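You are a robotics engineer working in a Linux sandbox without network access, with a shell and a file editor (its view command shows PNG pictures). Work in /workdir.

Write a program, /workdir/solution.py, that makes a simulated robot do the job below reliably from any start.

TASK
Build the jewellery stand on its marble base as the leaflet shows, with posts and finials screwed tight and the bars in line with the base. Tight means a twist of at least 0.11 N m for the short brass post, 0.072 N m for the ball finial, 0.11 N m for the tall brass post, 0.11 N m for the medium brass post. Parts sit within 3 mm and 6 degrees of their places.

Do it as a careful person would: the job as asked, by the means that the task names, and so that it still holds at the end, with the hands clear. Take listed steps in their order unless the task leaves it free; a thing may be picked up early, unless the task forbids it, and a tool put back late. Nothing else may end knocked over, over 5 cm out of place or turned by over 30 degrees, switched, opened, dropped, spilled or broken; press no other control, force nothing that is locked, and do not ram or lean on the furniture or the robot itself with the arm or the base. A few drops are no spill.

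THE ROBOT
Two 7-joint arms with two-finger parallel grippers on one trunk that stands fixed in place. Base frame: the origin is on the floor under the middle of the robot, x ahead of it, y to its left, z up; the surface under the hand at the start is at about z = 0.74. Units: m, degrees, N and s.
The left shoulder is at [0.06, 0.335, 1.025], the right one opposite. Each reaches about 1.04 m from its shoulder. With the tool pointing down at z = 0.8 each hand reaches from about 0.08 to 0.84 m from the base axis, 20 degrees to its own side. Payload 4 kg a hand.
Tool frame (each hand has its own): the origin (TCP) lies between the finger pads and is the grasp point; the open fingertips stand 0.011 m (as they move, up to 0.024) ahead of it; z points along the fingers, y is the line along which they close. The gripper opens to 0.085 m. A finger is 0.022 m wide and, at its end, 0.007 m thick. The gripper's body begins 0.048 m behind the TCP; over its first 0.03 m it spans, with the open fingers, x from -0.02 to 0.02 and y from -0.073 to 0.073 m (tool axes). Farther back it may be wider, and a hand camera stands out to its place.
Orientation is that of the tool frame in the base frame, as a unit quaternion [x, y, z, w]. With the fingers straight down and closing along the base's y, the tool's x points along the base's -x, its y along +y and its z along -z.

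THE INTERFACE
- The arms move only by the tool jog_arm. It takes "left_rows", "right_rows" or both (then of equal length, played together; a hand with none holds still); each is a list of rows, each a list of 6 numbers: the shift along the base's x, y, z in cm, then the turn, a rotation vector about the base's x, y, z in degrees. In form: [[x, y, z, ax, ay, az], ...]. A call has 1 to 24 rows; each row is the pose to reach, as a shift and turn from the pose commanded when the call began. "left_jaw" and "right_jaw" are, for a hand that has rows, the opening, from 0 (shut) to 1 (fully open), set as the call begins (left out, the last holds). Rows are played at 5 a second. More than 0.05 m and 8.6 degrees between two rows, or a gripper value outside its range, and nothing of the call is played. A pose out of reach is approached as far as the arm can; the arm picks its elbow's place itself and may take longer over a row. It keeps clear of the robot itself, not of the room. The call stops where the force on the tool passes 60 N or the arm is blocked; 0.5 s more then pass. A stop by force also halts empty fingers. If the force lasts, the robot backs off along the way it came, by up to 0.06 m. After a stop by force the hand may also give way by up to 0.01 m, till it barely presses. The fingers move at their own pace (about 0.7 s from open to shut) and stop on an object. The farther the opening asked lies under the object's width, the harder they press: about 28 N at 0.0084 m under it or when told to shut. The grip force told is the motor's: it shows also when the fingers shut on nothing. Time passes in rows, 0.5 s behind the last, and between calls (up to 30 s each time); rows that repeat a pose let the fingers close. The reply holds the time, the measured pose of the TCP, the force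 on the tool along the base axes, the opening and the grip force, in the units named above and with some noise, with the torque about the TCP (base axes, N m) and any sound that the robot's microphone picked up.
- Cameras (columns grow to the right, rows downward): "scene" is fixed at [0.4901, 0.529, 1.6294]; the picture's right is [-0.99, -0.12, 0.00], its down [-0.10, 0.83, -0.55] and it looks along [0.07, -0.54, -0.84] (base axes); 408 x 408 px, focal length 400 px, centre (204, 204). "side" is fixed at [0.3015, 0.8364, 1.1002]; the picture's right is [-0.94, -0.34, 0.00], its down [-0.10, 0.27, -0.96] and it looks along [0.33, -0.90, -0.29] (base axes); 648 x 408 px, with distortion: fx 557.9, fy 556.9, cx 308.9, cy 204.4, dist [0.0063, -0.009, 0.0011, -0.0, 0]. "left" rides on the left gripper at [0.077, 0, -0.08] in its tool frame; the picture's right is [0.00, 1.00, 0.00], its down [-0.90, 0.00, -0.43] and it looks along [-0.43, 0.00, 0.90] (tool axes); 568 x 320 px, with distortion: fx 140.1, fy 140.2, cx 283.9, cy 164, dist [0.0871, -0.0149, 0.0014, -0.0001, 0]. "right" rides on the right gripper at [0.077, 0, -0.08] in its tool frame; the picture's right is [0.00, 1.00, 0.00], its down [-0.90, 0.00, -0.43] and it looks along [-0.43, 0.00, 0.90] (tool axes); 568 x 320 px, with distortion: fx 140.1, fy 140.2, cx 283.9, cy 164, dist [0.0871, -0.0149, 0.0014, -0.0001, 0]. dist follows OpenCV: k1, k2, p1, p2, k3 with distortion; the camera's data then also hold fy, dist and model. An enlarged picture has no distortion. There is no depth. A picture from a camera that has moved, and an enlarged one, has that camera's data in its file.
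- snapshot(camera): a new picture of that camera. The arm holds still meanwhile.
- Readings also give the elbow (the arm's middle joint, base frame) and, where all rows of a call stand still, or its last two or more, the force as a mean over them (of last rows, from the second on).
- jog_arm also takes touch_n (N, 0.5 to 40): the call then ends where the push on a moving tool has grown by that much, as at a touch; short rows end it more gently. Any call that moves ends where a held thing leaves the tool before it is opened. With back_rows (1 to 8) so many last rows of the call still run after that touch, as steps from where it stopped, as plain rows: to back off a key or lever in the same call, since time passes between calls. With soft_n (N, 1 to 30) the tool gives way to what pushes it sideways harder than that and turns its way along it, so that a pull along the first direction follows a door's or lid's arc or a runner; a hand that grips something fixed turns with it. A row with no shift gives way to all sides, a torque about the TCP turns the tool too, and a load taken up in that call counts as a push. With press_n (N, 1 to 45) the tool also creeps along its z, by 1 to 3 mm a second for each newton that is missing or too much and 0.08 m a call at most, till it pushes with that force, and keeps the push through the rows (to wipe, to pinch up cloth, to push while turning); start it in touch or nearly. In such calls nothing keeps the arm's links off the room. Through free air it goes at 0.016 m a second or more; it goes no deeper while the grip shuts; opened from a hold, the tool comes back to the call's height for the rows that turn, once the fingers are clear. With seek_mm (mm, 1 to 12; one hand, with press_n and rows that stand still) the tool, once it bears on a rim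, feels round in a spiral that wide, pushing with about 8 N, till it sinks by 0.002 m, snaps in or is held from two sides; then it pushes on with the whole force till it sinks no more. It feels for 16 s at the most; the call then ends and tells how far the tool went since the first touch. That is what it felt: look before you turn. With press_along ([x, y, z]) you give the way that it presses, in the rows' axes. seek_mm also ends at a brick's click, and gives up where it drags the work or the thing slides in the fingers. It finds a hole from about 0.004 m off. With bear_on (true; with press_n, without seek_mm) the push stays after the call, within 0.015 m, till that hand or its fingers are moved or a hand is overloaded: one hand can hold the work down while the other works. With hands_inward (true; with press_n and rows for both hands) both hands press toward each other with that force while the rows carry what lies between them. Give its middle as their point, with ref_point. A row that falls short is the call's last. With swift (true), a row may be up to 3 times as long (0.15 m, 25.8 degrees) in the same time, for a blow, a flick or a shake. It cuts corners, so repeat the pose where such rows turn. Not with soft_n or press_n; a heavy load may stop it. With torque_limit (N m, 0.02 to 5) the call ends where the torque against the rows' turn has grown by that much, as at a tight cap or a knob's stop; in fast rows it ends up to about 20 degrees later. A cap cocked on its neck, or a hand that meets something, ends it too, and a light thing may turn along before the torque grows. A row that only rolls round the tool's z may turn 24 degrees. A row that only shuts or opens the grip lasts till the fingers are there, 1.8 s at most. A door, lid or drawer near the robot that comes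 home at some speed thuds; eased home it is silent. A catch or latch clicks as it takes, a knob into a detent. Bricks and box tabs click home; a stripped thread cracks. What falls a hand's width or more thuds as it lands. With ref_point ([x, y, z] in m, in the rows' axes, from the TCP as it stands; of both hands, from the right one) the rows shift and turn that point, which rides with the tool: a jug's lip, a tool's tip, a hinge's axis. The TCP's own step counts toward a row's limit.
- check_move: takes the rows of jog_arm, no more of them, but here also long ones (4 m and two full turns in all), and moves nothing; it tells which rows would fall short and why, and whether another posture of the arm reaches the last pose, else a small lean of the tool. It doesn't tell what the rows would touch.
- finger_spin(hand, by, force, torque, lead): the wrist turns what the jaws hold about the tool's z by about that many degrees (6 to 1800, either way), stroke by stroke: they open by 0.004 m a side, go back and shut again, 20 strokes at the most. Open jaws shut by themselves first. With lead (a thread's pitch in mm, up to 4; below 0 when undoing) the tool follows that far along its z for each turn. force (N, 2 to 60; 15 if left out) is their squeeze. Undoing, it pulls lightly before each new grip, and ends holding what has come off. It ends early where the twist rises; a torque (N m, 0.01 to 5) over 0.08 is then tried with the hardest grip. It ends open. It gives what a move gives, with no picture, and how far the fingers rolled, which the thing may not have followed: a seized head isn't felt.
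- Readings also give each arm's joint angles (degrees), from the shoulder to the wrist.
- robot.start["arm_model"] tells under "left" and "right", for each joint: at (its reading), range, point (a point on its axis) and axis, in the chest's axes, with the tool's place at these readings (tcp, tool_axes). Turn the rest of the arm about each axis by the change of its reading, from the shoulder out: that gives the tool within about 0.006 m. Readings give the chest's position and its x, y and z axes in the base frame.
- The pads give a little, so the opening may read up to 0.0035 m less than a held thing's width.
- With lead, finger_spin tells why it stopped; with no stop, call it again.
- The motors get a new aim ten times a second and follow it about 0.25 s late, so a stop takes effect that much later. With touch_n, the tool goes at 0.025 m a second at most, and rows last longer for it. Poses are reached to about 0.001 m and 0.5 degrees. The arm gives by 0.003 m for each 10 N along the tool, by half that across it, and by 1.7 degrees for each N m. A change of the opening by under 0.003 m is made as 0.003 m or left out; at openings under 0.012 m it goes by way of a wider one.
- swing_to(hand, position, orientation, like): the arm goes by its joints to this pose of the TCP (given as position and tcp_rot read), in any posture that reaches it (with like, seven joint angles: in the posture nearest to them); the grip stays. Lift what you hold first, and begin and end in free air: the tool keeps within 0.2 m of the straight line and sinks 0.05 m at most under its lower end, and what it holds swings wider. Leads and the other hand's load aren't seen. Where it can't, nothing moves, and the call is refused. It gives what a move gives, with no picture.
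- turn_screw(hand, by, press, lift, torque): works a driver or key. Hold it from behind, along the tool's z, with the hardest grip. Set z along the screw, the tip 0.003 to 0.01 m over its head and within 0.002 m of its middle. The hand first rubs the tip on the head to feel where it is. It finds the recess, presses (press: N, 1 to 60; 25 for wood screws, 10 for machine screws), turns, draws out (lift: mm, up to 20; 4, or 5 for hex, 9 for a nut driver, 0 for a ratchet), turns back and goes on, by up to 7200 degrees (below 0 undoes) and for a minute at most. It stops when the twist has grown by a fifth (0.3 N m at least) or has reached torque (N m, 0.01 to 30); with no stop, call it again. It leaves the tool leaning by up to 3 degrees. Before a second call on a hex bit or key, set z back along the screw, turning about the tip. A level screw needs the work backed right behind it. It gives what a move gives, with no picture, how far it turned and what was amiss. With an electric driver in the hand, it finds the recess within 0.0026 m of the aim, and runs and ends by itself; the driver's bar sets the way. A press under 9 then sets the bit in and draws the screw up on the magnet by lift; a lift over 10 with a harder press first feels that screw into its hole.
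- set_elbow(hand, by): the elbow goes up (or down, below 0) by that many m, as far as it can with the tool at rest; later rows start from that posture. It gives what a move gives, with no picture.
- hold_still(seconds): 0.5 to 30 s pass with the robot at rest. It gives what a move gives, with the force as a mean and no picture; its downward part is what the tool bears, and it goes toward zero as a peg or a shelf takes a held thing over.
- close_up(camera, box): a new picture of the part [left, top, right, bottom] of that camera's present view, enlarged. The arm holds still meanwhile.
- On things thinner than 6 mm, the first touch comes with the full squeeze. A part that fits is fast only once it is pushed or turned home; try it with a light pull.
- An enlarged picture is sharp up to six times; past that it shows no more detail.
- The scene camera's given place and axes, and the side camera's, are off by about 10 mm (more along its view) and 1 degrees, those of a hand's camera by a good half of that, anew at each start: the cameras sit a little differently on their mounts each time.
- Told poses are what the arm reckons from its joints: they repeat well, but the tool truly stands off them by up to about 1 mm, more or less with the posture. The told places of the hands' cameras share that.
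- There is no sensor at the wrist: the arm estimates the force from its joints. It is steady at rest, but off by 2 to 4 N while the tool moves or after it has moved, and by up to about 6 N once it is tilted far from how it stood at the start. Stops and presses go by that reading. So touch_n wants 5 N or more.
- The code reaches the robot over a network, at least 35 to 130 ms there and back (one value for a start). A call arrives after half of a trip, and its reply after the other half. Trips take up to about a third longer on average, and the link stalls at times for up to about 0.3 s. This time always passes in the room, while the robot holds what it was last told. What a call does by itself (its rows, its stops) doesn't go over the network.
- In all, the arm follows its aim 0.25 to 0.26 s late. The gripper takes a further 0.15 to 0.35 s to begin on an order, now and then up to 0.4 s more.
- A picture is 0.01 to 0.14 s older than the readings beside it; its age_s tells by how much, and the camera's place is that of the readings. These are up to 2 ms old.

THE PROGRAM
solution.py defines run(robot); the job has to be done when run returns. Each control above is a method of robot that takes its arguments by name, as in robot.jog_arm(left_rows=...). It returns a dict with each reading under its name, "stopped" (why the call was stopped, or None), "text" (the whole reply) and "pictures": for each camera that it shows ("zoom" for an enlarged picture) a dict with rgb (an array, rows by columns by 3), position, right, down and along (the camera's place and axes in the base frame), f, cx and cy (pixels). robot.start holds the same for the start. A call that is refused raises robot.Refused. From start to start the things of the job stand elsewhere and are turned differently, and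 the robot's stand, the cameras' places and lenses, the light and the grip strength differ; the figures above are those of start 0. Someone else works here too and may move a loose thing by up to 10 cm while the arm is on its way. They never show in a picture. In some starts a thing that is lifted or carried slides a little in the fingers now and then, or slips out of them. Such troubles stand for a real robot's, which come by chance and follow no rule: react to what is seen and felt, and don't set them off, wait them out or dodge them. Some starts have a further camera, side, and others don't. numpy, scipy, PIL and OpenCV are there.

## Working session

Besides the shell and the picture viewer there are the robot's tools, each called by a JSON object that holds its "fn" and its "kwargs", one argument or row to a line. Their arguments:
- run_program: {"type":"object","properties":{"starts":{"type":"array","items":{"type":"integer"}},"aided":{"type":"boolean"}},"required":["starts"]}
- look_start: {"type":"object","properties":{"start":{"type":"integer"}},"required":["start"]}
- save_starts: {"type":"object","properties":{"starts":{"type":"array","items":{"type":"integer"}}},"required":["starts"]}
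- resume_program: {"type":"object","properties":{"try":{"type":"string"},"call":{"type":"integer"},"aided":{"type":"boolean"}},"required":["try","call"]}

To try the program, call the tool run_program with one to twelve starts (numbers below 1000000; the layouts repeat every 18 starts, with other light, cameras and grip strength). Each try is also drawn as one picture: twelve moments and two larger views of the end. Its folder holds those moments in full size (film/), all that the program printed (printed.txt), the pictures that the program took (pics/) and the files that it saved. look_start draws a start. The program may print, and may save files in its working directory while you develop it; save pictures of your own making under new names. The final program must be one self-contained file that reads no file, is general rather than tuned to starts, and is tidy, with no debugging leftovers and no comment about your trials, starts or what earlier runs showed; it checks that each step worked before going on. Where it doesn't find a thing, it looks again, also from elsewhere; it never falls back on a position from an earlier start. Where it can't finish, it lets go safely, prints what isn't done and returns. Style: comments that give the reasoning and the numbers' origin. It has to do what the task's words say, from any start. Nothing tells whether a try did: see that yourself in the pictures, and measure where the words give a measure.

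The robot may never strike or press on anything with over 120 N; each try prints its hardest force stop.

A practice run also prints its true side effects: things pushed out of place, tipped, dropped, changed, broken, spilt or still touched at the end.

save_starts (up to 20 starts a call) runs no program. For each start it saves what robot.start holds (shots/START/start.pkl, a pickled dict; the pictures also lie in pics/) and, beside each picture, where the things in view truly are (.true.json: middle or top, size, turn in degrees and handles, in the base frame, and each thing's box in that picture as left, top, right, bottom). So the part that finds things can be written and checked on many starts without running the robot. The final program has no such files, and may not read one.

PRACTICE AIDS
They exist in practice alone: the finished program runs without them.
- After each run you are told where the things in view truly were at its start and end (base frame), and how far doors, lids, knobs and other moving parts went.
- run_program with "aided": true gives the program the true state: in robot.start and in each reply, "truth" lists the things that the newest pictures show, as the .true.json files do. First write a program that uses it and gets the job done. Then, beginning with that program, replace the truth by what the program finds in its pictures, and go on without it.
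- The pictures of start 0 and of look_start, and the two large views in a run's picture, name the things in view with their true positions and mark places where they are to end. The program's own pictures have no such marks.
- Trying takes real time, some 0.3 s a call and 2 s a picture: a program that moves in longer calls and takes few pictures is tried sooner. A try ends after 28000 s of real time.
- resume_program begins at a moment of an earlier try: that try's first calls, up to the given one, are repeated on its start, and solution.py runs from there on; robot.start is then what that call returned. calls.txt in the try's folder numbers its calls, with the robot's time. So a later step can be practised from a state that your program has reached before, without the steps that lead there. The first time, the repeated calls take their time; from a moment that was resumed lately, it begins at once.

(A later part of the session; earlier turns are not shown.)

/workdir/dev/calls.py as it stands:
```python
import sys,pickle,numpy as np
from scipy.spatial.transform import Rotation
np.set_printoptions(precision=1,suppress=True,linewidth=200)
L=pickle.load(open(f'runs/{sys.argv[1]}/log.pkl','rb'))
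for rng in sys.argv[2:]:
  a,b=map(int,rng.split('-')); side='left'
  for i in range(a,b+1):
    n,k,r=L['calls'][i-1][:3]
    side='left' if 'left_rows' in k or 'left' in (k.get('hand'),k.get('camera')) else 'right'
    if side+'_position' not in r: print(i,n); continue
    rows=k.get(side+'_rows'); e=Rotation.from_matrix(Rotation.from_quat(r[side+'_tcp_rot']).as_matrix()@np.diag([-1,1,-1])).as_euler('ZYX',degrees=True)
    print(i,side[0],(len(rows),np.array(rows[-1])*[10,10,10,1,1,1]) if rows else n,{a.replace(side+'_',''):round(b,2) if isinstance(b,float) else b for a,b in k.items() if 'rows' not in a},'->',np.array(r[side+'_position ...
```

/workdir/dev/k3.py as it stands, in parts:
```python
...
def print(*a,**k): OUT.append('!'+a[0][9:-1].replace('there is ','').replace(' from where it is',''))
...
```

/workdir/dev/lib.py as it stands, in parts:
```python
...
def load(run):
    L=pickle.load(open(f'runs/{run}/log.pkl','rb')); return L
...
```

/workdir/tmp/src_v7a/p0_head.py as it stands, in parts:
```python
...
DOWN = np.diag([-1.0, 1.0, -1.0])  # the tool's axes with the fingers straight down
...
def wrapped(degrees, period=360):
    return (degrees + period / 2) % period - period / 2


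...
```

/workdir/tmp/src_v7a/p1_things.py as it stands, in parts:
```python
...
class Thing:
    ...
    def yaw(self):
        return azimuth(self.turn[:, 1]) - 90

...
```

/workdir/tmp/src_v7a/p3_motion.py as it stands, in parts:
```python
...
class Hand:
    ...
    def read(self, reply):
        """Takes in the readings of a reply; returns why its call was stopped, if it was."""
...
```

View /workdir/tmp/a.png

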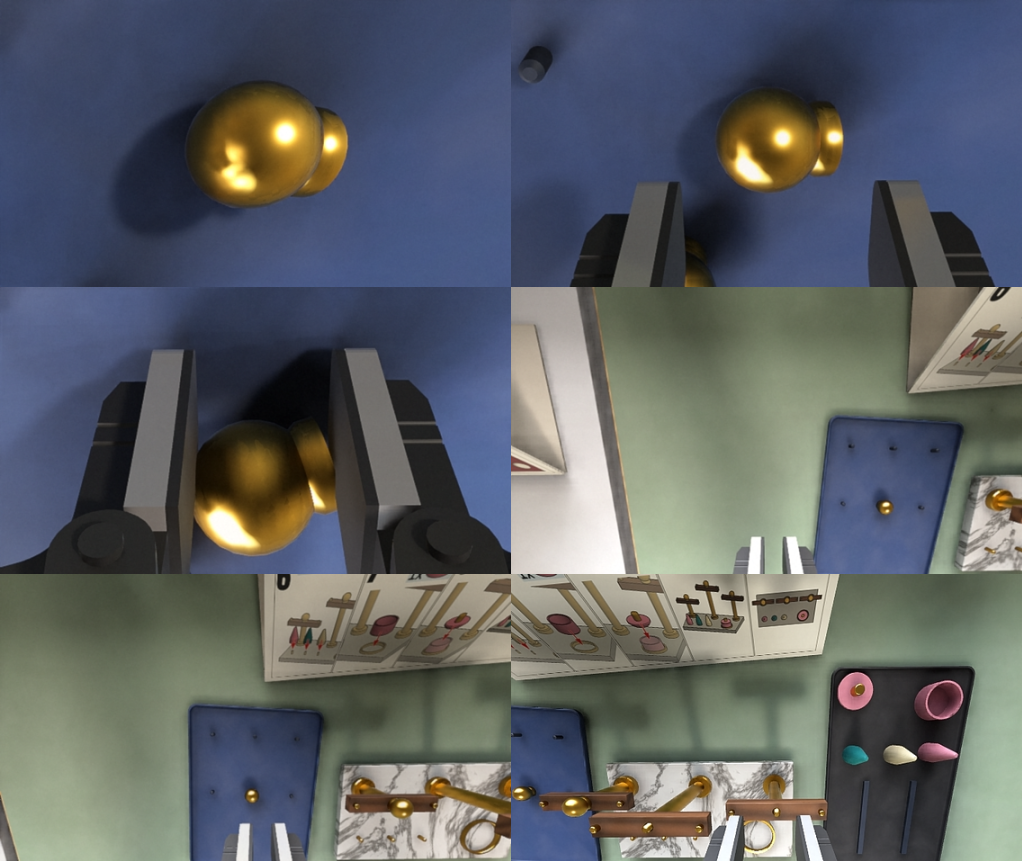

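View /workdir/runs/031_start127/film.png

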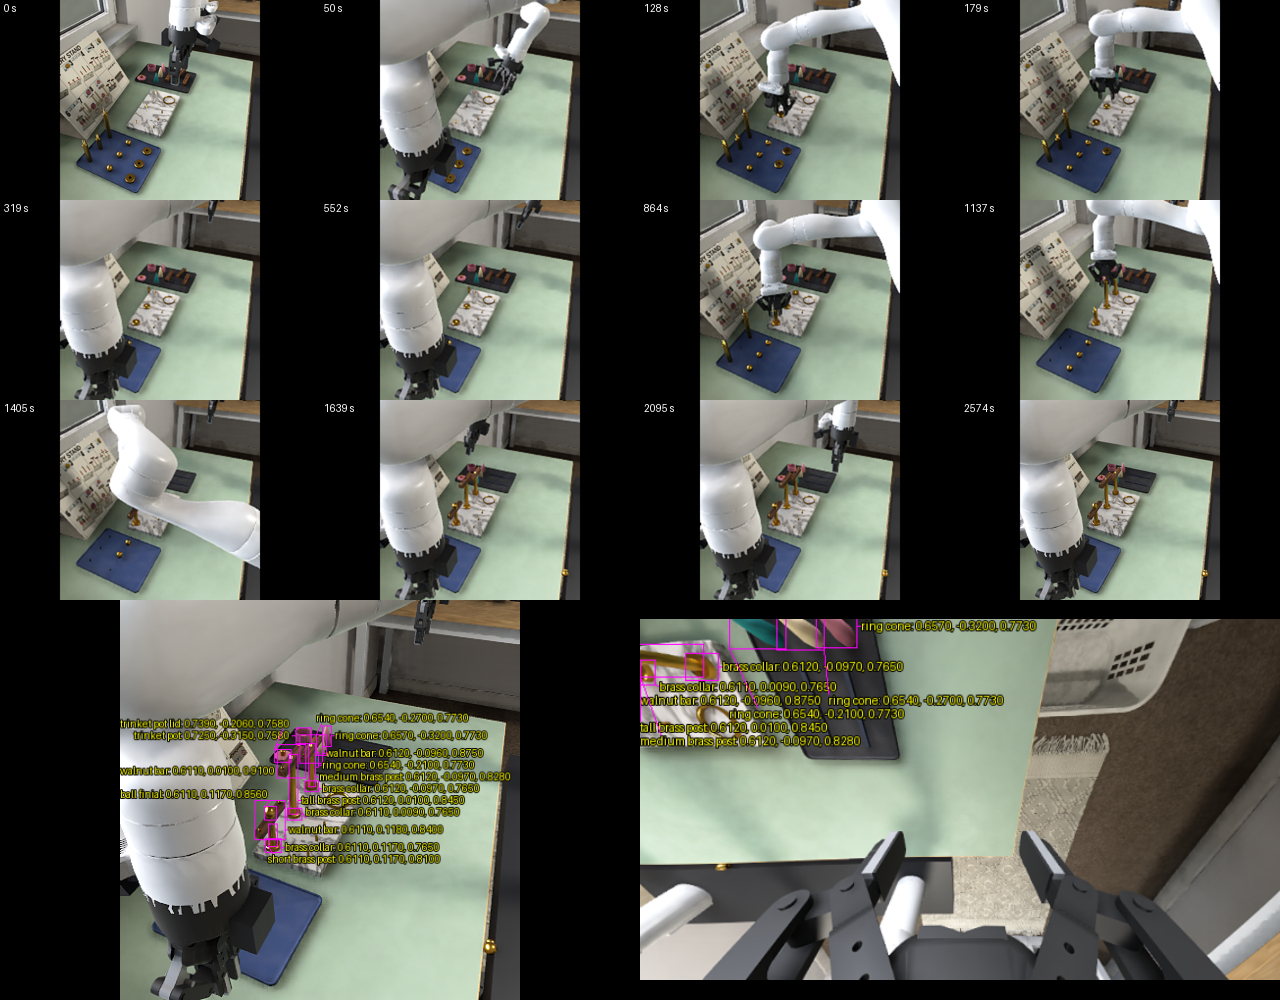

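```bash
cd /workdir && awk '/STEP 13/,/FAILED 13/' runs/030_start115/log.txt | grep -v e_marble | cut -c1-190 | tail -22; echo; awk '/STEP 2 /,/STEP 5/' runs/031_start127/log.txt | grep -v e_marble | cut -c1-190 | head -40
```

```text
[ 982 1527.0] STEP 13 the middle finial, tight and with its bar in line
[ 989 1535.6]   at finial z348 [0.98 0.99] [215 171] moved [ 0.7 -0.4 -0.6] err [ 0.4  0.7 -0.6]
[ 993 1539.7]   at_load finial z349 [0.95] [147] moved [-0.1  0.1 -0.6] err [ 0.4  0.7 -0.6]
[ 994 1540.9] FETCHED finial left tilt 0 > 0 shift 0 roll 0 bite 10.0 yaw 60 w 0.0212
[ 999 1546.8]   at post's end z351 [0.79 0.67] [63 36] moved [-0.6 -1.4  0.1] 
[ 999 1546.8] DROP finial from [ 0.642 -0.007  0.94 ] rows 1
[1000 1549.1]     heard: thud ([0.6116, 0.0084, 0.9658], [-0.8, 1.8, -0.9])
[1001 1550.5] PRINT Trouble: the finial slipped out of the fingers.
[1066 1642.2] SURVEY [0.5731 0.0109] 0.1 [('tray', [0.608, 0.282], -3), ('tray', [0.62, -0.27], 1), ('leaflet', [0.785, 0.011], 0)]
[1066 1642.2]    finial [0.612 0.343 0.757] err [   3.3  203.7 -100. ] tilt 8; finial [0.664 0.112 0.752] err [-0.8  0.8  1. ] tilt 71
[1075 1685.4]   at finial LYING -105 pitch 14.5 z383 [0.96 0.98] [168 181] moved [ 0.2 -0.9 -2.1] err [-0.5 -0.1 -1.1] tilt 71
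[1084 1702.3]   at finial LYING -101 pitch 20.4 z385 [0.94 0.95] [140 184] moved [ 0.4  0.1 -0.7] err [-0.2  0.  -0.9] tilt 71
[1088 1707.1] PRINT Trouble: the fingers did not meet the finial.
[1153 1798.4] PRINT Trouble: not to be seen: finial, finial.
[1219 1920.2] PRINT Trouble: not to be seen: finial, finial.
[1219 1920.2] PRINT FAILED 13

[  61  114.2] STEP 2 the left collar
[  66  119.8]   at collar z28 [0.95 0.92] [200 200] moved [ 0.4  0.3 -0.3] 
[  70  123.8]   at_load collar z29 [0.93] [132] moved [-0.1 -0.2 -0.7] 
[  71  124.9] FETCHED collar left tilt 0 > 0 shift 0 roll 0 bite 14.0 yaw 270 w 0.0304
[  77  130.8]   at stud z31 [0.97 1.  ] [75 78] moved [-0.   0.  -0.4] 
[  79  132.6]   at_load collar z32 [1.] [121] moved [-0.1  0.2 -2.1] 
[  81  135.6]     stopped in row 1 (left hand): TOUCH ([0.612, 0.1179, 0.7884], [1.6, 0.4, 1.1])
[  82  136.6]     stopped in row 1 (left hand): TOUCH ([0.6121, 0.1177, 0.7883], [1.7, 0.4, 0.9])
[  82  136.6] INSERTED True [ 0.2 -0.3  2.3]
[  92  145.3]   at collar z34 [0.97 0.98] [200 200] moved [-0.  -0.2 -0.2] 
[  93  146.5] STEP 3 the middle collar
[  99  152.7]   at collar z36 [0.94 0.96] [200 200] moved [ 0.6  0.5 -0. ] 
[ 103  156.3]   at_load collar z37 [0.89] [141] moved [ 0.1 -0.4 -0.7] 
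[ 104  157.4] FETCHED collar left tilt 0 > 0 shift 0 roll 0 bite 14.0 yaw 315 w 0.0316
[ 109  162.5]   at stud z39 [1. 1.] [75 77] moved [-0.1  0.4 -0.2] 
[ 111  163.6]   at_load collar z40 [1.] [129] moved [-0.1 -0.4 -0.1] 
[ 113  167.5]     stopped in row 1 (left hand): TOUCH ([0.6117, 0.0112, 0.7861], [1.5, 0.5, 1.5])
[ 113  167.5] INSERTED True [-0.2  0.5 -0.1]
[ 123  176.3]   at collar z42 [0.96 0.97] [200 200] moved [-0.2 -1.1 -0.2] 
[ 124  177.5] STEP 4 the right collar
[ 131  183.6]   at collar z44 [0.95 0.94] [200 200] moved [ 0.3  0.1 -0.3] 
[ 135  187.7]   at_load collar z45 [0.99] [132] moved [-0.1  0.2 -0.7] 
[ 136  188.8] FETCHED collar left tilt 0 > 0 shift 0 roll 0 bite 14.0 yaw 270 w 0.0304
[ 139  193.6]     stopped in row 1 (left hand): the held thing left the tool ([0.6618, -0.1257, 0.8182], [1.7, 0.1, -0.2])
[ 139  193.6] PRINT Trouble: the collar slipped out of the fingers.
[ 166  223.5] SURVEY [0.573  0.0104] 0.0 [('tray', [0.6, 0.278], -4), ('tray', [0.62, -0.27], 1), ('leaflet', [0.774, 0.05], 4)]
[ 166  223.5]    collar LYING [ 0.657 -0.118  0.755] 
[ 171  259.2]   at collar LYING 30 pitch 18.7 z59 [0.96 0.99] [200 200] moved [ 0.4 -0.2  0.5] 
[ 174  263.6] PRINT Trouble: the fingers did not meet the collar.
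[ 240  362.4] PRINT Trouble: not to be seen: collar.
[ 306  491.6] PRINT Trouble: not to be seen: collar.
[ 372  614.8] PRINT Trouble: not to be seen: collar.
[ 400  675.6] SURVEY [0.573  0.0104] 0.0 [('tray', [0.6, 0.278], -4), ('tray', [0.62, -0.27], 1), ('leaflet', [0.774, 0.049], 4)]
[ 400  675.6]    collar LYING [ 0.659 -0.117  0.754] 
[ 405  707.4]   at collar LYING 33 pitch -0.6 z163 [0.88 1.  ] [200 193] moved [-1.1 -1.2  0.7] 
[ 413  721.2]   at collar LYING 33 pitch -0.6 z165 [0.84 0.98] [200 199] moved [-0.   0.2 -0.6] 
[ 418  728.0]   at_load collar z166 [0.87] [143] moved [ 0.5  0.3 -0.6] 
[ 419  729.9] FETCHED collar right tilt 0 > 51 shift -5 roll 16 bite 6.8 yaw 213 w 0.0304
[ 425  742.0]     stopped in row 1 (right hand): TOUCH ([0.4163, 0.0278, 0.7765], [0.1, -1.9, 0.3])
[ 427  744.2] SET DOWN collar [0.415 0.028 0.75 ] lying
```

```bash
cd /workdir && grep -A18 "def secure" tmp/src_v6/p4_job.py; for r in runs/027_* runs/029_* runs/031_*; do echo -n "${r:5} "; grep -E "skew|STEP 1[123] |STEP 19|stay in" $r/log.txt | awk '/STEP 19/{exit} /STEP/{printf "| "} /skew/{printf "%s ", $(NF)} /stay in/{printf "X "}'; echo; done; grep -c "holds False" runs/027_*/log.txt runs/029_*/log.txt runs/031_*/log.txt | grep -v ":0"
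```

```text
    def secure(self, index):
        """Tightening a finial drags its bar round, and turning that back loosens the finial: both, till both hold."""
        post, bar, finial, lead = self.posts[index], self.bars[index], self.finials[index], 0
        for again in range(6):
            if finial not in self.tight:
                # 0.072 N m is asked for; on the ball the pads slip at about 0.2.
                self.screw(finial, post.top - SPIGOT_END.height, (0.15, 0.15, 0.1), force=60)
            skew = self.look_at_bar(bar, finial)
            if abs(skew) < 3:  # half of what the task allows
                return
            # If tightening anew has dragged the bar again, it is set back past the line by as much.
            lead = np.clip(lead - skew, 0, 10) if again else 0
            self.tight.discard(finial)
            self.turn_bar(bar, lead)
        raise Trouble(f"the bar on the {post.name} does not stay in line")

    def stand_up(self):
        """Parts that lie are stood up first, while no post is in the way of a slanting hand."""
        for part in self.parts:
027_start73 | -19.4 -0.7 | -11.9 -5.3 -3.9 -3.7 -3.0 -0.4 | -16.3 -0.2 
027_start74 | -17.6 -0.7 | -9.9 0.2 | -11.4 -3.5 -5.0 -1.3 
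027_start75 | -19.0 -0.0 | -20.4 -0.3 | -15.5 -0.6 
027_start76 | -20.2 -0.2 | -12.1 -6.0 -1.4 | -9.9 -8.9 -1.6 
027_start78 | -17.3 -0.4 | -9.9 -9.6 -7.8 -8.0 -7.2 -7.8 X -7.9 -8.1 -6.3 -8.7 -2.3 | -14.7 -0.5 
027_start79 | -17.5 -7.3 -7.4 -6.6 -8.1 -7.1 X -6.4 -2.5 | -15.2 -4.5 -3.5 -2.5 | -14.8 -1.7 
027_start82 | -16.3 0.1 | -13.6 -0.5 | -8.7 -8.3 -5.9 -5.8 -6.8 -7.7 X -6.8 -8.2 -3.1 -0.8 
027_start83 | -17.4 -6.5 -6.0 -5.6 -6.1 -4.4 X -4.0 -2.8 | -14.2 -0.9 | -14.2 -1.4 
027_start84 | -15.3 -1.6 | -13.5 -6.9 -6.8 -0.4 | -15.5 -3.1 -1.5 
027_start87 | -17.0 -0.7 | -11.3 0.1 | -18.4 -0.1 
027_start88 | -20.8 -0.6 | -20.9 -0.2 | -19.1 -1.0 
027_start89 | -21.1 -0.7 | -20.9 -0.1 | -20.4 -0.9 
029_start103 | -16.6 -6.2 -7.9 -5.5 -4.4 -3.4 X -0.8 | -17.8 -0.3 | 
029_start104 | -17.7 -6.9 -2.6 | -13.8 -3.9 -2.5 | -16.5 -0.7 
029_start90 | -20.6 -0.5 | -12.2 -9.9 -2.9 | -9.8 -3.4 -4.7 -3.1 -5.1 -2.7 
029_start91 | -19.1 -0.3 | -17.3 -0.2 | -17.8 -0.4 
029_start92 | -15.3 -6.2 -3.6 -3.5 -2.5 | -17.7 -0.1 | -14.8 -1.3 
029_start93 | -18.1 -0.9 | -11.9 -12.7 -5.1 -9.0 -1.4 | -14.4 -1.5 
029_start94 | -12.1 -9.0 -10.2 -6.3 -2.4 | -15.4 -0.7 | -23.1 -0.2 
029_start95 | -17.0 -0.7 | -19.0 -0.3 | -17.1 -0.6 
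029_start96 | -17.0 -0.1 | -14.0 -4.0 -2.5 | -13.6 -0.1 
029_start97 | -15.8 -4.3 -6.2 -4.9 -4.8 -4.2 X -3.4 -3.2 -3.3 -0.8 | -18.2 -0.9 | -16.6 -0.4 
029_start98 | -18.3 -0.1 | -15.3 -2.1 | -14.8 -1.7 
029_start99 | -16.4 -0.5 | -20.6 -0.5 | -21.1 -0.6 
031_start120 | -20.3 -0.6 | 
031_start121 | -19.1 -0.3 | -25.3 -0.5 | -16.7 0.0 
031_start122 | -19.3 -0.6 | -16.0 -0.3 | -14.4 -2.6 
031_start123 | -21.1 -0.5 | -8.7 -7.7 -10.5 -5.3 -4.8 -4.9 X -4.4 -2.7 | -10.7 -10.3 -9.0 -5.8 -6.5 -1.7 
031_start124 | -20.0 -0.1 | -20.9 -0.2 | -16.9 -0.2 
031_start125 | -19.7 -0.0 | -15.7 -0.6 | -9.9 -12.9 -1.9 
031_start126 | -20.8 -0.6 | -13.7 -0.3 | -17.3 -0.8 
031_start127 | -22.4 -0.1 | 
031_start128 | -22.3 -1.0 | -18.7 -5.5 -4.1 -3.0 -3.0 | -14.6 -0.3 
031_start129 | -17.1 -0.5 | -18.4 -10.2 -14.0 -12.7 -7.8 -11.6 X -6.2 -8.3 -7.8 -5.9 -5.8 -8.3 X -5.8 -5.9 -5.3 -6.0 -5.8 -5.4 X -4.3 -1.5 | -16.8 -2.2 
031_start130 | -20.2 -0.7 | -13.6 -0.3 | -26.5 -0.1 
031_start131 | -19.6 -0.1 | -22.6 -0.2 | -19.2 -0.7 
runs/027_start79/log.txt:1
runs/029_start103/log.txt:1
runs/029_start104/log.txt:1
runs/029_start92/log.txt:1
runs/031_start122/log.txt:1
```

```bash
cd /workdir && awk '/STEP 12/,/stay in/' runs/031_start129/log.txt | cut -c1-150 | grep -v "at finial\|stroke "; python dev/calls.py 031_start129 745-775 | cut -c1-200
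```

```text
[ 581  882.8] STEP 12 the right finial, tight and with its bar in line
[ 591  893.2]   at_load finial z123 [0.89] [141] moved [-0.2  0.6 -0.8] 
[ 592  894.3] FETCHED finial left tilt 12 > 12 shift 0 roll 0 bite 10.0 yaw 120 w 0.0212
[ 599  901.5]   at post's end z125 [0.89 0.76] [61 46] moved [-0.3 -0.5 -0.2] 
[ 601  902.5]   at_load finial z126 [0.98] [100] moved [-0.3  0.2 -0.8] 
[ 605  907.1]   holds True
[ 605  907.1] INSERTED True [ 0.3  0.3 -0.2]
[ 666 1053.8]     fingers rolled: 1.0 | strokes: 2 | stopped: the twist at the wrist rose to the torque asked for
[ 667 1054.6]   tight True
[ 676 1062.7]   skew -18.4 
[ 699 1112.4]     fingers rolled: 11.0 | strokes: 2 | stopped: the twist at the wrist rose to the torque asked for
[ 700 1113.7]   tight True
[ 709 1122.1]   skew -10.2 
[ 731 1172.5]     fingers rolled: 11.0 | strokes: 2 | stopped: the twist at the wrist rose to the torque asked for
[ 732 1173.8]   tight True
[ 741 1182.0]   skew -14.0 
[ 745 1194.8]     stopped in row 2 (right hand): TOUCH ([0.6719, -0.0704, 0.8948], [0.4, -0.7, 2.1])
[ 765 1234.4]     fingers rolled: 11.0 | strokes: 2 | stopped: the twist at the wrist rose to the torque asked for
[ 766 1235.9]   tight True
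[ 775 1244.4]   skew -12.7 
[ 797 1293.7]     fingers rolled: 21.0 | strokes: 2 | stopped: the twist at the wrist rose to the torque asked for
[ 798 1295.2]   tight True
[ 807 1303.3]   skew -7.8 
[ 829 1353.5]     fingers rolled: 21.0 | strokes: 2 | stopped: the twist at the wrist rose to the torque asked for
[ 830 1355.0]   tight True
[ 839 1363.4]   skew -11.6 
[ 846 1380.3] PRINT Trouble: the bar on the medium post does not stay in line.
745 r (2, array([ -0. ,   0. , -59.9,   0. ,   0.1,   0.1])) {'touch_n': 6} -> [671.9 -70.4 894.8] [111.9   0.3  -0. ] F [ 0.4 -0.7  2.1] w 0.0699 0.6 stopped in row 2 (right  j7 
746 r (1, array([ 0.1,  0.5, -3.2,  0.2,  0.1,  0.1])) {'touch_n': 6} -> [672.  -70.1 894.4] [112.4  -0.3   0.2] F [ 0.3 -0.7  4.6] w 0.0705 0.7  j7 
747 r (1, array([0, 0, 0, 0, 0, 0])) {'jaw': 0.19} -> [674.8 -73.9 903.3] [112.2   0.2  -0.3] F [-2.1 -4.4 15.5] w 0.0175 2.1  j7 
748 r (1, array([0, 0, 0, 0, 0, 0])) {'jaw': 0.33} -> [674.5 -73.8 903.2] [112.2   0.2   0. ] F [-1.4  1.3  0.7] w 0.0276 0.0  j7 
749 r (3, array([-2.7,  4. , 48.3,  0.1,  0.3, -0.2])) {} -> [669.3 -65.5 939.8] [112.2  -0.2   0.1] F [-1.1  1.2 -1.6] w 0.0276 0.0  j7 
750 r (1, array([ 2.7, -4.4, 11.8, -0.1, -0.2, -0.2])) {} -> [671.8 -70.2 951.5] [111.8  -0.3   0.2] F [ 0.6  1.5 -0.6] w 0.0276 0.1  j7 
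751 r (1, array([0, 0, 0, 0, 0, 0])) {'jaw': 0.38} -> [672.3 -70.5 952. ] [111.8  -0.2   0.1] F [ 0.7  1.4 -0.2] w 0.0316 0.0  j7 
752 r (1, array([ 0.3, -0.3, 20.3,  0. ,  0.1, -0.1])) {} -> [671.8 -70.  971.4] [111.8  -0.3   0.2] F [-0.1 -0.7 -1.1] w 0.0316 0.0  j7 
753 r (2, array([-72.2,  -0.1,   0.2,  -0. ,  -0. ,  -0. ])) {} -> [600.8 -69.7 971.9] [111.8  -0.2   0.1] F [ 0.9  0.  -0.1] w 0.0316 0.0  j7 
754 r (21, array([  0. ,  50.2,   0. ,  -7. ,   2.5, 149.1])) {} -> [600.5 -19.3 972.3] [-99.4  -2.7   4.9] F [ 1.4 -0.8  0.1] w 0.0316 0.0  j7 
755 r (9, array([-0.3, 21.1, -0.1, -0.1, -2.5, 64.1])) {} -> [599.4   0.8 972.7] [-35.3  -3.8   7.5] F [-0.4 -0.7 -0.2] w 0.0316 0.0  j7 
756 r (3, array([94. ,  0. , -0.3,  0.4, -0.7,  0. ])) {} -> [693.5   0.9 971.2] [-35.2  -4.1   7.9] F [ 1.2 -0.4 -0.1] w 0.0316 0.1  j7 
757 r (1, array([  0.3,   0.2, -28.2,  -0.4,   0.8,  -0. ])) {} -> [693.9   1.7 943.5] [-35.3  -3.7   7.4] F [ 0.1 -0.6 -1.9] w 0.0316 0.1  j7 
758 close_up
759 r (1, array([-0.1,  0.3, 20.2,  0.2, -0.2, -0. ])) {} -> [694.    1.4 963. ] [-35.2  -3.6   7.4] F [ 0.8 -0.4 -1.3] w 0.0316 0.0  j7 
760 r (6, array([-32. , -48.3,   0.2,  -5.8,   6.1,  30. ])) {} -> [661.8 -46.7 963.8] [-4.9 -0.2  0.1] F [0.7 1.7 0.2] w 0.0316 0.0  j7 
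761 r (1, array([  0. ,  -0. , -20. ,  -0. ,   0.1,  -0. ])) {} -> [661.2 -46.9 943.7] [-5.  -0.3  0. ] F [0.  0.8 1.4] w 0.0316 0.1  j7 
762 close_up
763 r (1, array([  0.3,   0.2, -29.3,   0. ,   0.1,   0. ])) {'touch_n': 6} -> [661.9 -47.2 914.8] [-5.  -0.2  0. ] F [ 1.9  1.9 -0.6] w 0.0316 0.0  j7 
764 r (1, array([ 0. ,  0.2, -4.1,  0. ,  0.1,  0. ])) {} -> [661.9 -46.9 910.3] [-5.  -0.2  0. ] F [ 0.1  1.7 -0.1] w 0.0316 0.1  j7 
765 r finger_spin {'hand': 'right', 'by': 40, 'lead': 1.0, 'torque': 0.15, 'force': 60} -> [662.1 -46.8 910.4] [-30.5   0.1  -0.1] F [-0.7  0.1  0.9] w 0.032 0.1 the twist at the wrist r j7 
766 r (4, array([-0.2, -0.1, -0.1,  0. , -0.3, 25.4])) {} -> [661.4 -47.  910.7] [-4.5 -0.  -0.1] F [-0.1  0.5  0.6] w 0.032 0.1  j7 
767 r (2, array([ 0.2,  0.3, 33.3,  0. ,  0.2, -0.1])) {} -> [662.3 -46.5 944.1] [-5.   0.   0.1] F [ 0.3  1.3 -0.1] w 0.032 0.0  j7 
768 r (1, array([ 0.3,  0.1, 20.3,  0.1, -0. , -0. ])) {} -> [661.9 -46.8 963.7] [-5.   0.1 -0. ] F [ 1.1  0.3 -0.1] w 0.032 0.0  j7 
769 r (6, array([ 31.8,  47.9,   0.1,   5.7,  -6.2, -29.9])) {} -> [693.8   1.7 963.6] [-35.2  -4.1   7.3] F [ 0.7 -0.1  0.6] w 0.032 0.2  j7 
770 r (1, array([  0.1,  -0.1, -20.4,  -0.1,   0.3,  -0. ])) {} -> [693.9   1.1 943.7] [-35.2  -3.6   7.4] F [ 2.1 -0.2  1.5] w 0.032 0.0  j7 
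771 close_up
772 r (1, array([-0.2, -0.2, 20.1,  0.2, -0.1, -0. ])) {} -> [694.3   0.7 962.8] [-35.1  -3.6   7.4] F [ 0.7  0.4 -0.8] w 0.032 0.0  j7 
773 r (6, array([-32.1, -47.6,   0.3,  -5.8,   6. ,  29.9])) {} -> [661.9 -46.6 963.9] [-5.2 -0.2 -0.1] F [0.  0.  1.3] w 0.032 0.1  j7 
774 r (1, array([  0. ,  -0. , -20.1,   0. ,   0.1,   0. ])) {} -> [661.9 -46.2 944.5] [-4.8  0.1  0.2] F [ 0.3 -0.4 -0.1] w 0.032 0.0  j7 
775 close_up
```

```bash
cd /workdir && cat > tmp/flips.py <<'E'
exec(open('dev/lib.py').read())
import re,os
for run in sorted(os.listdir('runs')):
    if run[:3] not in sys.argv[1:] or not os.path.exists(f'runs/{run}/log.pkl'): continue
    lines=open(f'runs/{run}/log.txt').read().split('\n'); L=None
    for i,l in enumerate(lines):
        if 'at finial LYING' not in l: continue
        nx=[m for m in lines[i+1:i+4] if 'stopped in' not in m and 'heard' not in m]
        if not nx or not ('at_load' in nx[0] or 'not meet' in nx[0]): continue
        L=L or load(run); n=int(re.match(r'\[\s*(\d+)',l)[1]); az=float(re.search(r'LYING (\S+)',l)[1])
        c=next(c for c in L['calls'][n:] if c[1].get('left_jaw',c[1].get('right_jaw'))==0); side='left' if 'left_jaw' in c[1] else 'right'
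        ax=Rotation.from_quat(c[2][side+'_tcp_rot']).as_matrix(); yaw=Rotation.from_matrix(ax@DOWN).as_euler('ZYX',degrees=True)
        res=next((m[14:60] for m in lines[i+1:i+9] if 'PRINT' in m or 'SET DOWN' in m),'')
        print(run[:3],run[9:],'off-axis %4.0f tilt %3.0f w %.1f'%(wrapped(yaw[0]-az,180),yaw[1],c[2][side+'_grip_width']*1e3),np.round(c[2][side+'_position'],3),res, re.search(r'err.*',l)[0] if 'err' in l else '')
E
timeout 560 python tmp/flips.py 028 029 030 031; ls runs/031_start120/film
```

```text
028 1 off-axis   90 tilt  -0 w 25.2 [ 0.696 -0.213  0.776] PRINT Trouble: the fingers did not meet the fi err [  84.2 -329.7 -108.9]
028 1 off-axis   60 tilt   0 w 25.6 [ 0.698 -0.212  0.775] PRINT Trouble: the fingers did not meet the fi err [  90.5 -328.1 -109.5]
028 1 off-axis   75 tilt   0 w 25.6 [ 0.698 -0.215  0.774] PRINT Trouble: the fingers did not meet the fi err [  90.4 -330.  -109.5]
028 15 off-axis    0 tilt  26 w 21.1 [0.622 0.184 0.774] SET DOWN finial [0.463 0.07  0.74 ] upright err [-41.9   7.1  -1. ]
028 2 off-axis   -0 tilt  30 w 21.3 [0.672 0.228 0.774] SET DOWN finial [0.413 0.111 0.74 ] upright err [-0.1 -0.   0.1] tilt 71
028 4 off-axis    0 tilt  38 w 21.3 [0.606 0.266 0.773] SET DOWN finial [0.463 0.06  0.74 ] upright err [-0.3 -1.1 -0.1] tilt 71
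028 6 off-axis  -75 tilt  15 w 25.9 [ 0.754 -0.032  0.771] PRINT Trouble: the fingers did not meet the fi err [0.  0.7 0.3] tilt 119
028 6 off-axis   -0 tilt  15 w 21.1 [ 0.75  -0.03   0.768] SET DOWN finial [ 0.453 -0.03   0.74 ] upright err [ 1.   1.1 -1.3] tilt 118
028 9 off-axis   -0 tilt -18 w 21.3 [0.385 0.01  0.769] PRINT Trouble: the finial slipped out of the f err [ -72.8 -142.8   -1.1]
028 9 off-axis   90 tilt   0 w 23.7 [0.366 0.051 0.769] SET DOWN finial [0.463 0.047 0.748] lying err [ -98.9 -104.2   -1.1]
028 9 off-axis    0 tilt -26 w 21.3 [0.464 0.069 0.768] SET DOWN finial [0.463 0.04  0.74 ] upright err [  0.2 -99.9  -1.7]
029 103 off-axis   -0 tilt -34 w 22.0 [ 0.599 -0.017  0.788] PRINT Trouble: there is no clear way for the l 
029 103 off-axis   -0 tilt -42 w 21.2 [ 0.479 -0.018  0.765] SET DOWN finial [ 0.482 -0.01   0.74 ] upright 
029 104 off-axis    0 tilt  15 w 21.6 [0.418 0.126 0.769] PRINT Trouble: the finial slipped out of the f 
029 104 off-axis    0 tilt  26 w 20.8 [0.468 0.079 0.768] SET DOWN finial [0.413 0.09  0.74 ] upright 
029 104 off-axis    0 tilt  26 w 21.1 [0.635 0.243 0.774] PRINT Trouble: the finial slipped out of the f 
029 104 off-axis  -15 tilt  -0 w 21.1 [0.487 0.22  0.775] SET DOWN finial [0.413 0.117 0.748] lying 
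029 104 off-axis    1 tilt -26 w 20.8 [0.413 0.137 0.768] PRINT Trouble: the finial slipped out of the f 
030 108 off-axis   20 tilt   0 w 22.1 [0.569 0.261 0.772] SET DOWN finial [0.413 0.158 0.748] lying err [ 0.7  0.2 -0.6] tilt 71
030 108 off-axis   -0 tilt -18 w 21.3 [0.413 0.174 0.768] SET DOWN finial [0.413 0.15  0.74 ] upright err [ 0.8 -0.1 -0.6] tilt 71
030 108 off-axis  -20 tilt  15 w 22.1 [0.759 0.041 0.766] SET DOWN finial [0.413 0.018 0.748] lying err [ 154.2  -81.2 -114.2]
030 108 off-axis   -0 tilt  26 w 20.7 [0.4   0.022 0.769] SET DOWN finial [0.413 0.01  0.74 ] upright err [-209.7 -103.7 -114.1]
030 109 off-axis   80 tilt  -0 w 0.0 [0.538 0.214 0.777] PRINT Trouble: the fingers did not meet the fi err [-61.8 -68.9  -1.9]
030 109 off-axis   -0 tilt  15 w 20.7 [0.55  0.195 0.774] SET DOWN finial [0.414 0.098 0.748] lying err [-50.8 -79.5  -1.3]
030 109 off-axis   -0 tilt -30 w 21.1 [0.412 0.12  0.768] SET DOWN finial [0.414 0.091 0.74 ] upright err [-199.1  -10.4 -115.2]
030 110 off-axis   80 tilt -15 w 0.0 [ 0.756 -0.147  0.769] PRINT Trouble: the fingers did not meet the fi err [ 146.  -438.5   -6.3]
030 110 off-axis   40 tilt -15 w 25.2 [ 0.742 -0.134  0.768] PRINT Trouble: the fingers did not meet the fi err [ 128.1 -415.    -6.4]
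030 110 off-axis   40 tilt  15 w 21.8 [ 0.743 -0.138  0.768] SET DOWN finial [ 0.413 -0.003  0.748] lying err [ 128.7 -417.6   -6.5]
030 110 off-axis   -0 tilt -30 w 21.1 [0.414 0.018 0.768] SET DOWN finial [0.413 0.01  0.74 ] upright err [-199.6 -277.1   -6.5]
030 111 off-axis  -60 tilt   0 w 25.7 [0.696 0.324 0.772] PRINT Trouble: the fingers did not meet the fi err [40.9 -4.9 -1. ]
030 111 off-axis    0 tilt  22 w 21.3 [0.707 0.313 0.774] PRINT Trouble: the finial slipped out of the f err [52.7 -7.6 -1.2]
030 111 off-axis   -0 tilt  22 w 21.3 [0.572 0.336 0.774] PRINT Trouble: the finial slipped out of the f err [-80.3  14.7  -0.7]
030 112 off-axis   -0 tilt  22 w 21.2 [0.62  0.159 0.775] SET DOWN finial [0.463 0.06  0.74 ] upright err [-30.1 -72.6  -0.7]
030 113 off-axis  -20 tilt -15 w 22.0 [0.589 0.188 0.769] SET DOWN finial [0.413 0.098 0.748] lying err [ 0.6 -1.1 -0.5] tilt 146
030 113 off-axis  -21 tilt  15 w 22.0 [0.414 0.105 0.768] SET DOWN finial [0.413 0.098 0.748] lying err [ 0.  -0.3  0.3] tilt 119
030 113 off-axis   -0 tilt -26 w 21.3 [0.417 0.119 0.768] SET DOWN finial [0.413 0.111 0.74 ] upright err [-0.   0.6 -0.5] tilt 75
030 113 off-axis  -60 tilt  -0 w 26.0 [0.614 0.262 0.772] PRINT Trouble: the fingers did not meet the fi err [ 24.3 207.5 -14.9] tilt 71
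030 113 off-axis  -40 tilt -30 w 22.5 [0.58  0.052 0.79 ] SET DOWN finial [0.453 0.058 0.748] lying err [ 0.7 -0.8  0.3] tilt 71
030 113 off-axis   -0 tilt -26 w 21.3 [0.454 0.078 0.769] SET DOWN finial [0.453 0.071 0.74 ] upright err [ 0.6  0.4 -0.6] tilt 71
030 115 off-axis  -80 tilt   1 w 5.2 [0.675 0.108 0.779] PRINT Trouble: the fingers did not meet the fi err [-0.2  0.  -0.9] tilt 71
030 117 off-axis   -0 tilt  26 w 21.2 [ 0.707 -0.357  0.769] SET DOWN finial [ 0.463 -0.039  0.74 ] upright err [  50.5 -698.5   -6.4]
030 118 off-axis    0 tilt  26 w 21.1 [ 0.592 -0.361  0.773] PRINT Trouble: the finial slipped out of the f err [ -69.8 -551.9   -1.4]
030 118 off-axis    0 tilt  22 w 21.1 [ 0.596 -0.365  0.774] SET DOWN finial [ 0.463 -0.11   0.74 ] upright err [ -66.  -554.7   -1. ]
030 118 off-axis   20 tilt  15 w 21.8 [ 0.767 -0.079  0.768] SET DOWN finial [ 0.463 -0.082  0.748] lying err [ 0.8  0.3 -0.4] tilt 74
030 118 off-axis   -0 tilt  34 w 21.1 [ 0.466 -0.06   0.768] SET DOWN finial [ 0.463 -0.09   0.74 ] upright err [-0.5 -0.4 -0.4] tilt 71
030 119 off-axis   60 tilt -15 w 21.5 [0.549 0.154 0.792] SET DOWN finial [0.413 0.157 0.748] lying err [ 0.3 -0.6 -0.3] tilt 119
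030 119 off-axis   -0 tilt -22 w 21.2 [0.415 0.166 0.769] SET DOWN finial [0.413 0.15  0.74 ] upright err [-0.5 -0.  -0.5] tilt 71
031 127 off-axis  -80 tilt  -0 w 24.4 [0.561 0.254 0.772] PRINT Trouble: the finial slipped out of the f 
00_0s.png
01_51s.png
02_129s.png
03_181s.png
04_282s.png
05_461s.png
06_729s.png
07_946s.png
08_1189s.png
09_1394s.png
10_1752s.png
11_2099s.png
```

View /workdir/runs/031_start120/film.png

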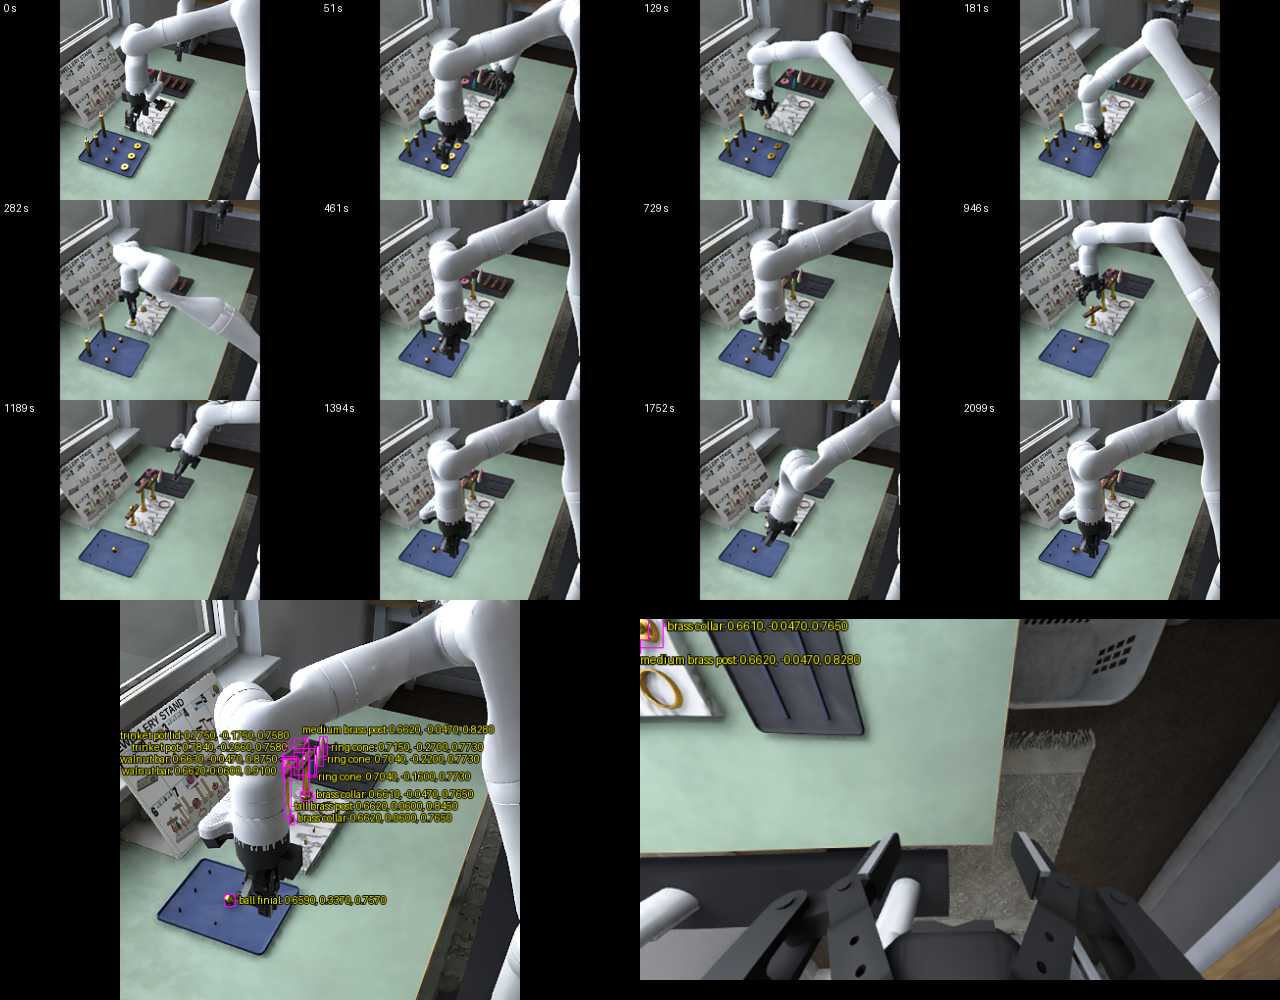

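```bash
cd /workdir && timeout 560 python tmp/slips.py 031 | cut -c1-170; grep -B4 "tall post slipped" runs/030_start110/log.txt runs/030_start111/log.txt runs/031_start120/log.txt runs/031_start127/log.txt -h | cut -c1-170
```

```text
031 120 tall post sli | call 65 after fetch medium post left | hand [0.75 0.28 0.9 ] |   at tall post z87 [0.77 0.99] [222 165] moved
031 120 finial slippe | call 3 after fetch finial left | hand [ 0.58 -0.02  0.93] | 
031 122 medium post s | call 72 after fetch medium post left | hand [ 0.61 -0.11  0.91] |   at medium post z118 [0.96 0.97] [141 148] mo
031 122 medium post s | call 4 after fetch medium post right | hand [ 0.61 -0.12  0.9 ] |   at medium post z136 [0.96 0.99] [165  85] mo
031 122 medium post s | call 48 after fetch medium post right | hand [ 0.61 -0.13  0.9 ] |   at medium post z171 [0.9  0.69] [166 143] mo
031 122 lid slipped o | call 1 after fetch lid right | hand [ 0.73 -0.22  0.82] |   at lid z349 [1. 1.] [200 176] moved [-0.3  0
031 123 collar slippe | call 3 after fetch collar left | hand [0.7  0.02 0.82] |   at collar LYING -99 pitch 50.0 z44 [0.95 0.9
031 123 pink cone sli | call 3 after fetch pink cone right | hand [ 0.56 -0.04  0.86] |   at pink cone z240 [1. 1.] [200 191] moved [ 
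031 127 collar slippe | call 3 after fetch collar left | hand [ 0.66 -0.13  0.82] |   at collar LYING 30 pitch 18.7 z59 [0.96 0.99
031 127 tall post sli | call 63 after fetch medium post left | hand [0.68 0.21 0.9 ] |   at tall post z213 [0.8 1. ] [223 187] moved 
031 127 finial slippe | call 1 after fetch finial left | hand [0.6  0.22 0.96] |   at finial LYING -39 pitch 17.5 z278 [1. 1.] 
031 127 finial slippe | call 2 after fetch finial left | hand [0.42 0.11 0.76] | 
031 128 collar slippe | call 1 after fetch collar left | hand [0.58 0.14 0.82] |   at collar LYING 89 pitch 43.1 z49 [0.99 0.99
031 128 collar slippe | call 4 after fetch collar left | hand [ 0.58 -0.1   0.82] |   at collar z86 [0.96 0.93] [200 182] moved [ 
031 128 teal cone sli | call 7 after fetch teal cone right | hand [0.51 0.09 0.84] |   at teal cone z235 [0.94 0.96] [200 200] move
[ 251  324.9]   at medium post z72 [0.97 0.97] [130  77] moved [-0.4  0.  -0.1] err [ 0.3  0.5 -0.1]
[ 252  326.0] STEP 7 the tall post, tight
[ 257  331.3]   at tall post z74 [0.91 0.99] [226 202] moved [-0.1  0.7 -0.2] err [-0.1 -0.1  0.3]
[ 262  337.8]   at_load tall post z75 [0.99] [153] moved [0.  0.7 0.4] err [-0.1  0.6 -0.1]
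[ 263  338.8] PRINT Trouble: the tall post slipped out of the fingers.
--
[ 217  278.7] STEP 7 the tall post, tight
[ 222  283.9]   at tall post z68 [0.77 1.  ] [235 214] moved [ 0.   0.6 -0.3] err [0.7 0.4 0.2]
[ 226  289.7]   at_load tall post z69 [0.99] [182] moved [-0.   0.6 -0.5] err [-0.2  1.2 -1. ]
[ 227  291.0]     stopped in row 2 (left hand): the held thing left the tool ([0.7397, 0.267, 0.9044], [2.0, -1.5, -1.8])
[ 227  291.0] PRINT Trouble: the tall post slipped out of the fingers.
--
[ 254  316.2]    tall post [0.739 0.266 0.82 ] err [0.1 0.2 0.5]; finial [0.654 0.268 0.757] err [ -2.2 -60.7  -0. ]
[ 260  341.8]   at tall post z83 [0.91 1.  ] [233 181] moved [ 0.3  0.1 -0.2] err [0.4 0.3 0.3]
[ 264  347.0]   at_load tall post z84 [0.98] [181] moved [-0.8 -0.4 -0.5] err [-0.4 -0.2 -1. ]
[ 265  349.1] FETCHED tall post left tilt 0 > 0 shift 0 roll 0 bite 14.0 yaw 180 w 0.0159
[ 269  353.7] PRINT Trouble: the tall post slipped out of the fingers.
--
[ 282  454.9] STEP 7 the tall post, tight
[ 289  466.1]   at tall post z72 [0.79 0.98] [222 163] moved [-0.3 -0.4 -0.1] 
[ 293  471.7]   at_load tall post z73 [0.98] [146] moved [-0.1 -0.8 -0. ] 
[ 294  473.0]     stopped in row 2 (left hand): the held thing left the tool ([0.7467, 0.2812, 0.9046], [-0.6, -1.5, 0.0])
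[ 294  473.0] PRINT Trouble: the tall post slipped out of the fingers.
--
[ 584 1012.3] STEP 7 the tall post, tight
[ 591 1024.7]   at tall post z198 [0.86 1.  ] [224 185] moved [ 0.  -0.6 -0.1] 
[ 595 1030.0]   at_load tall post z199 [0.97] [171] moved [-0.4 -0.3 -0.3] 
[ 596 1031.4]     stopped in row 2 (left hand): the held thing left the tool ([0.6815, 0.213, 0.9046], [0.0, -0.3, 0.6])
[ 596 1031.4] PRINT Trouble: the tall post slipped out of the fingers.
```

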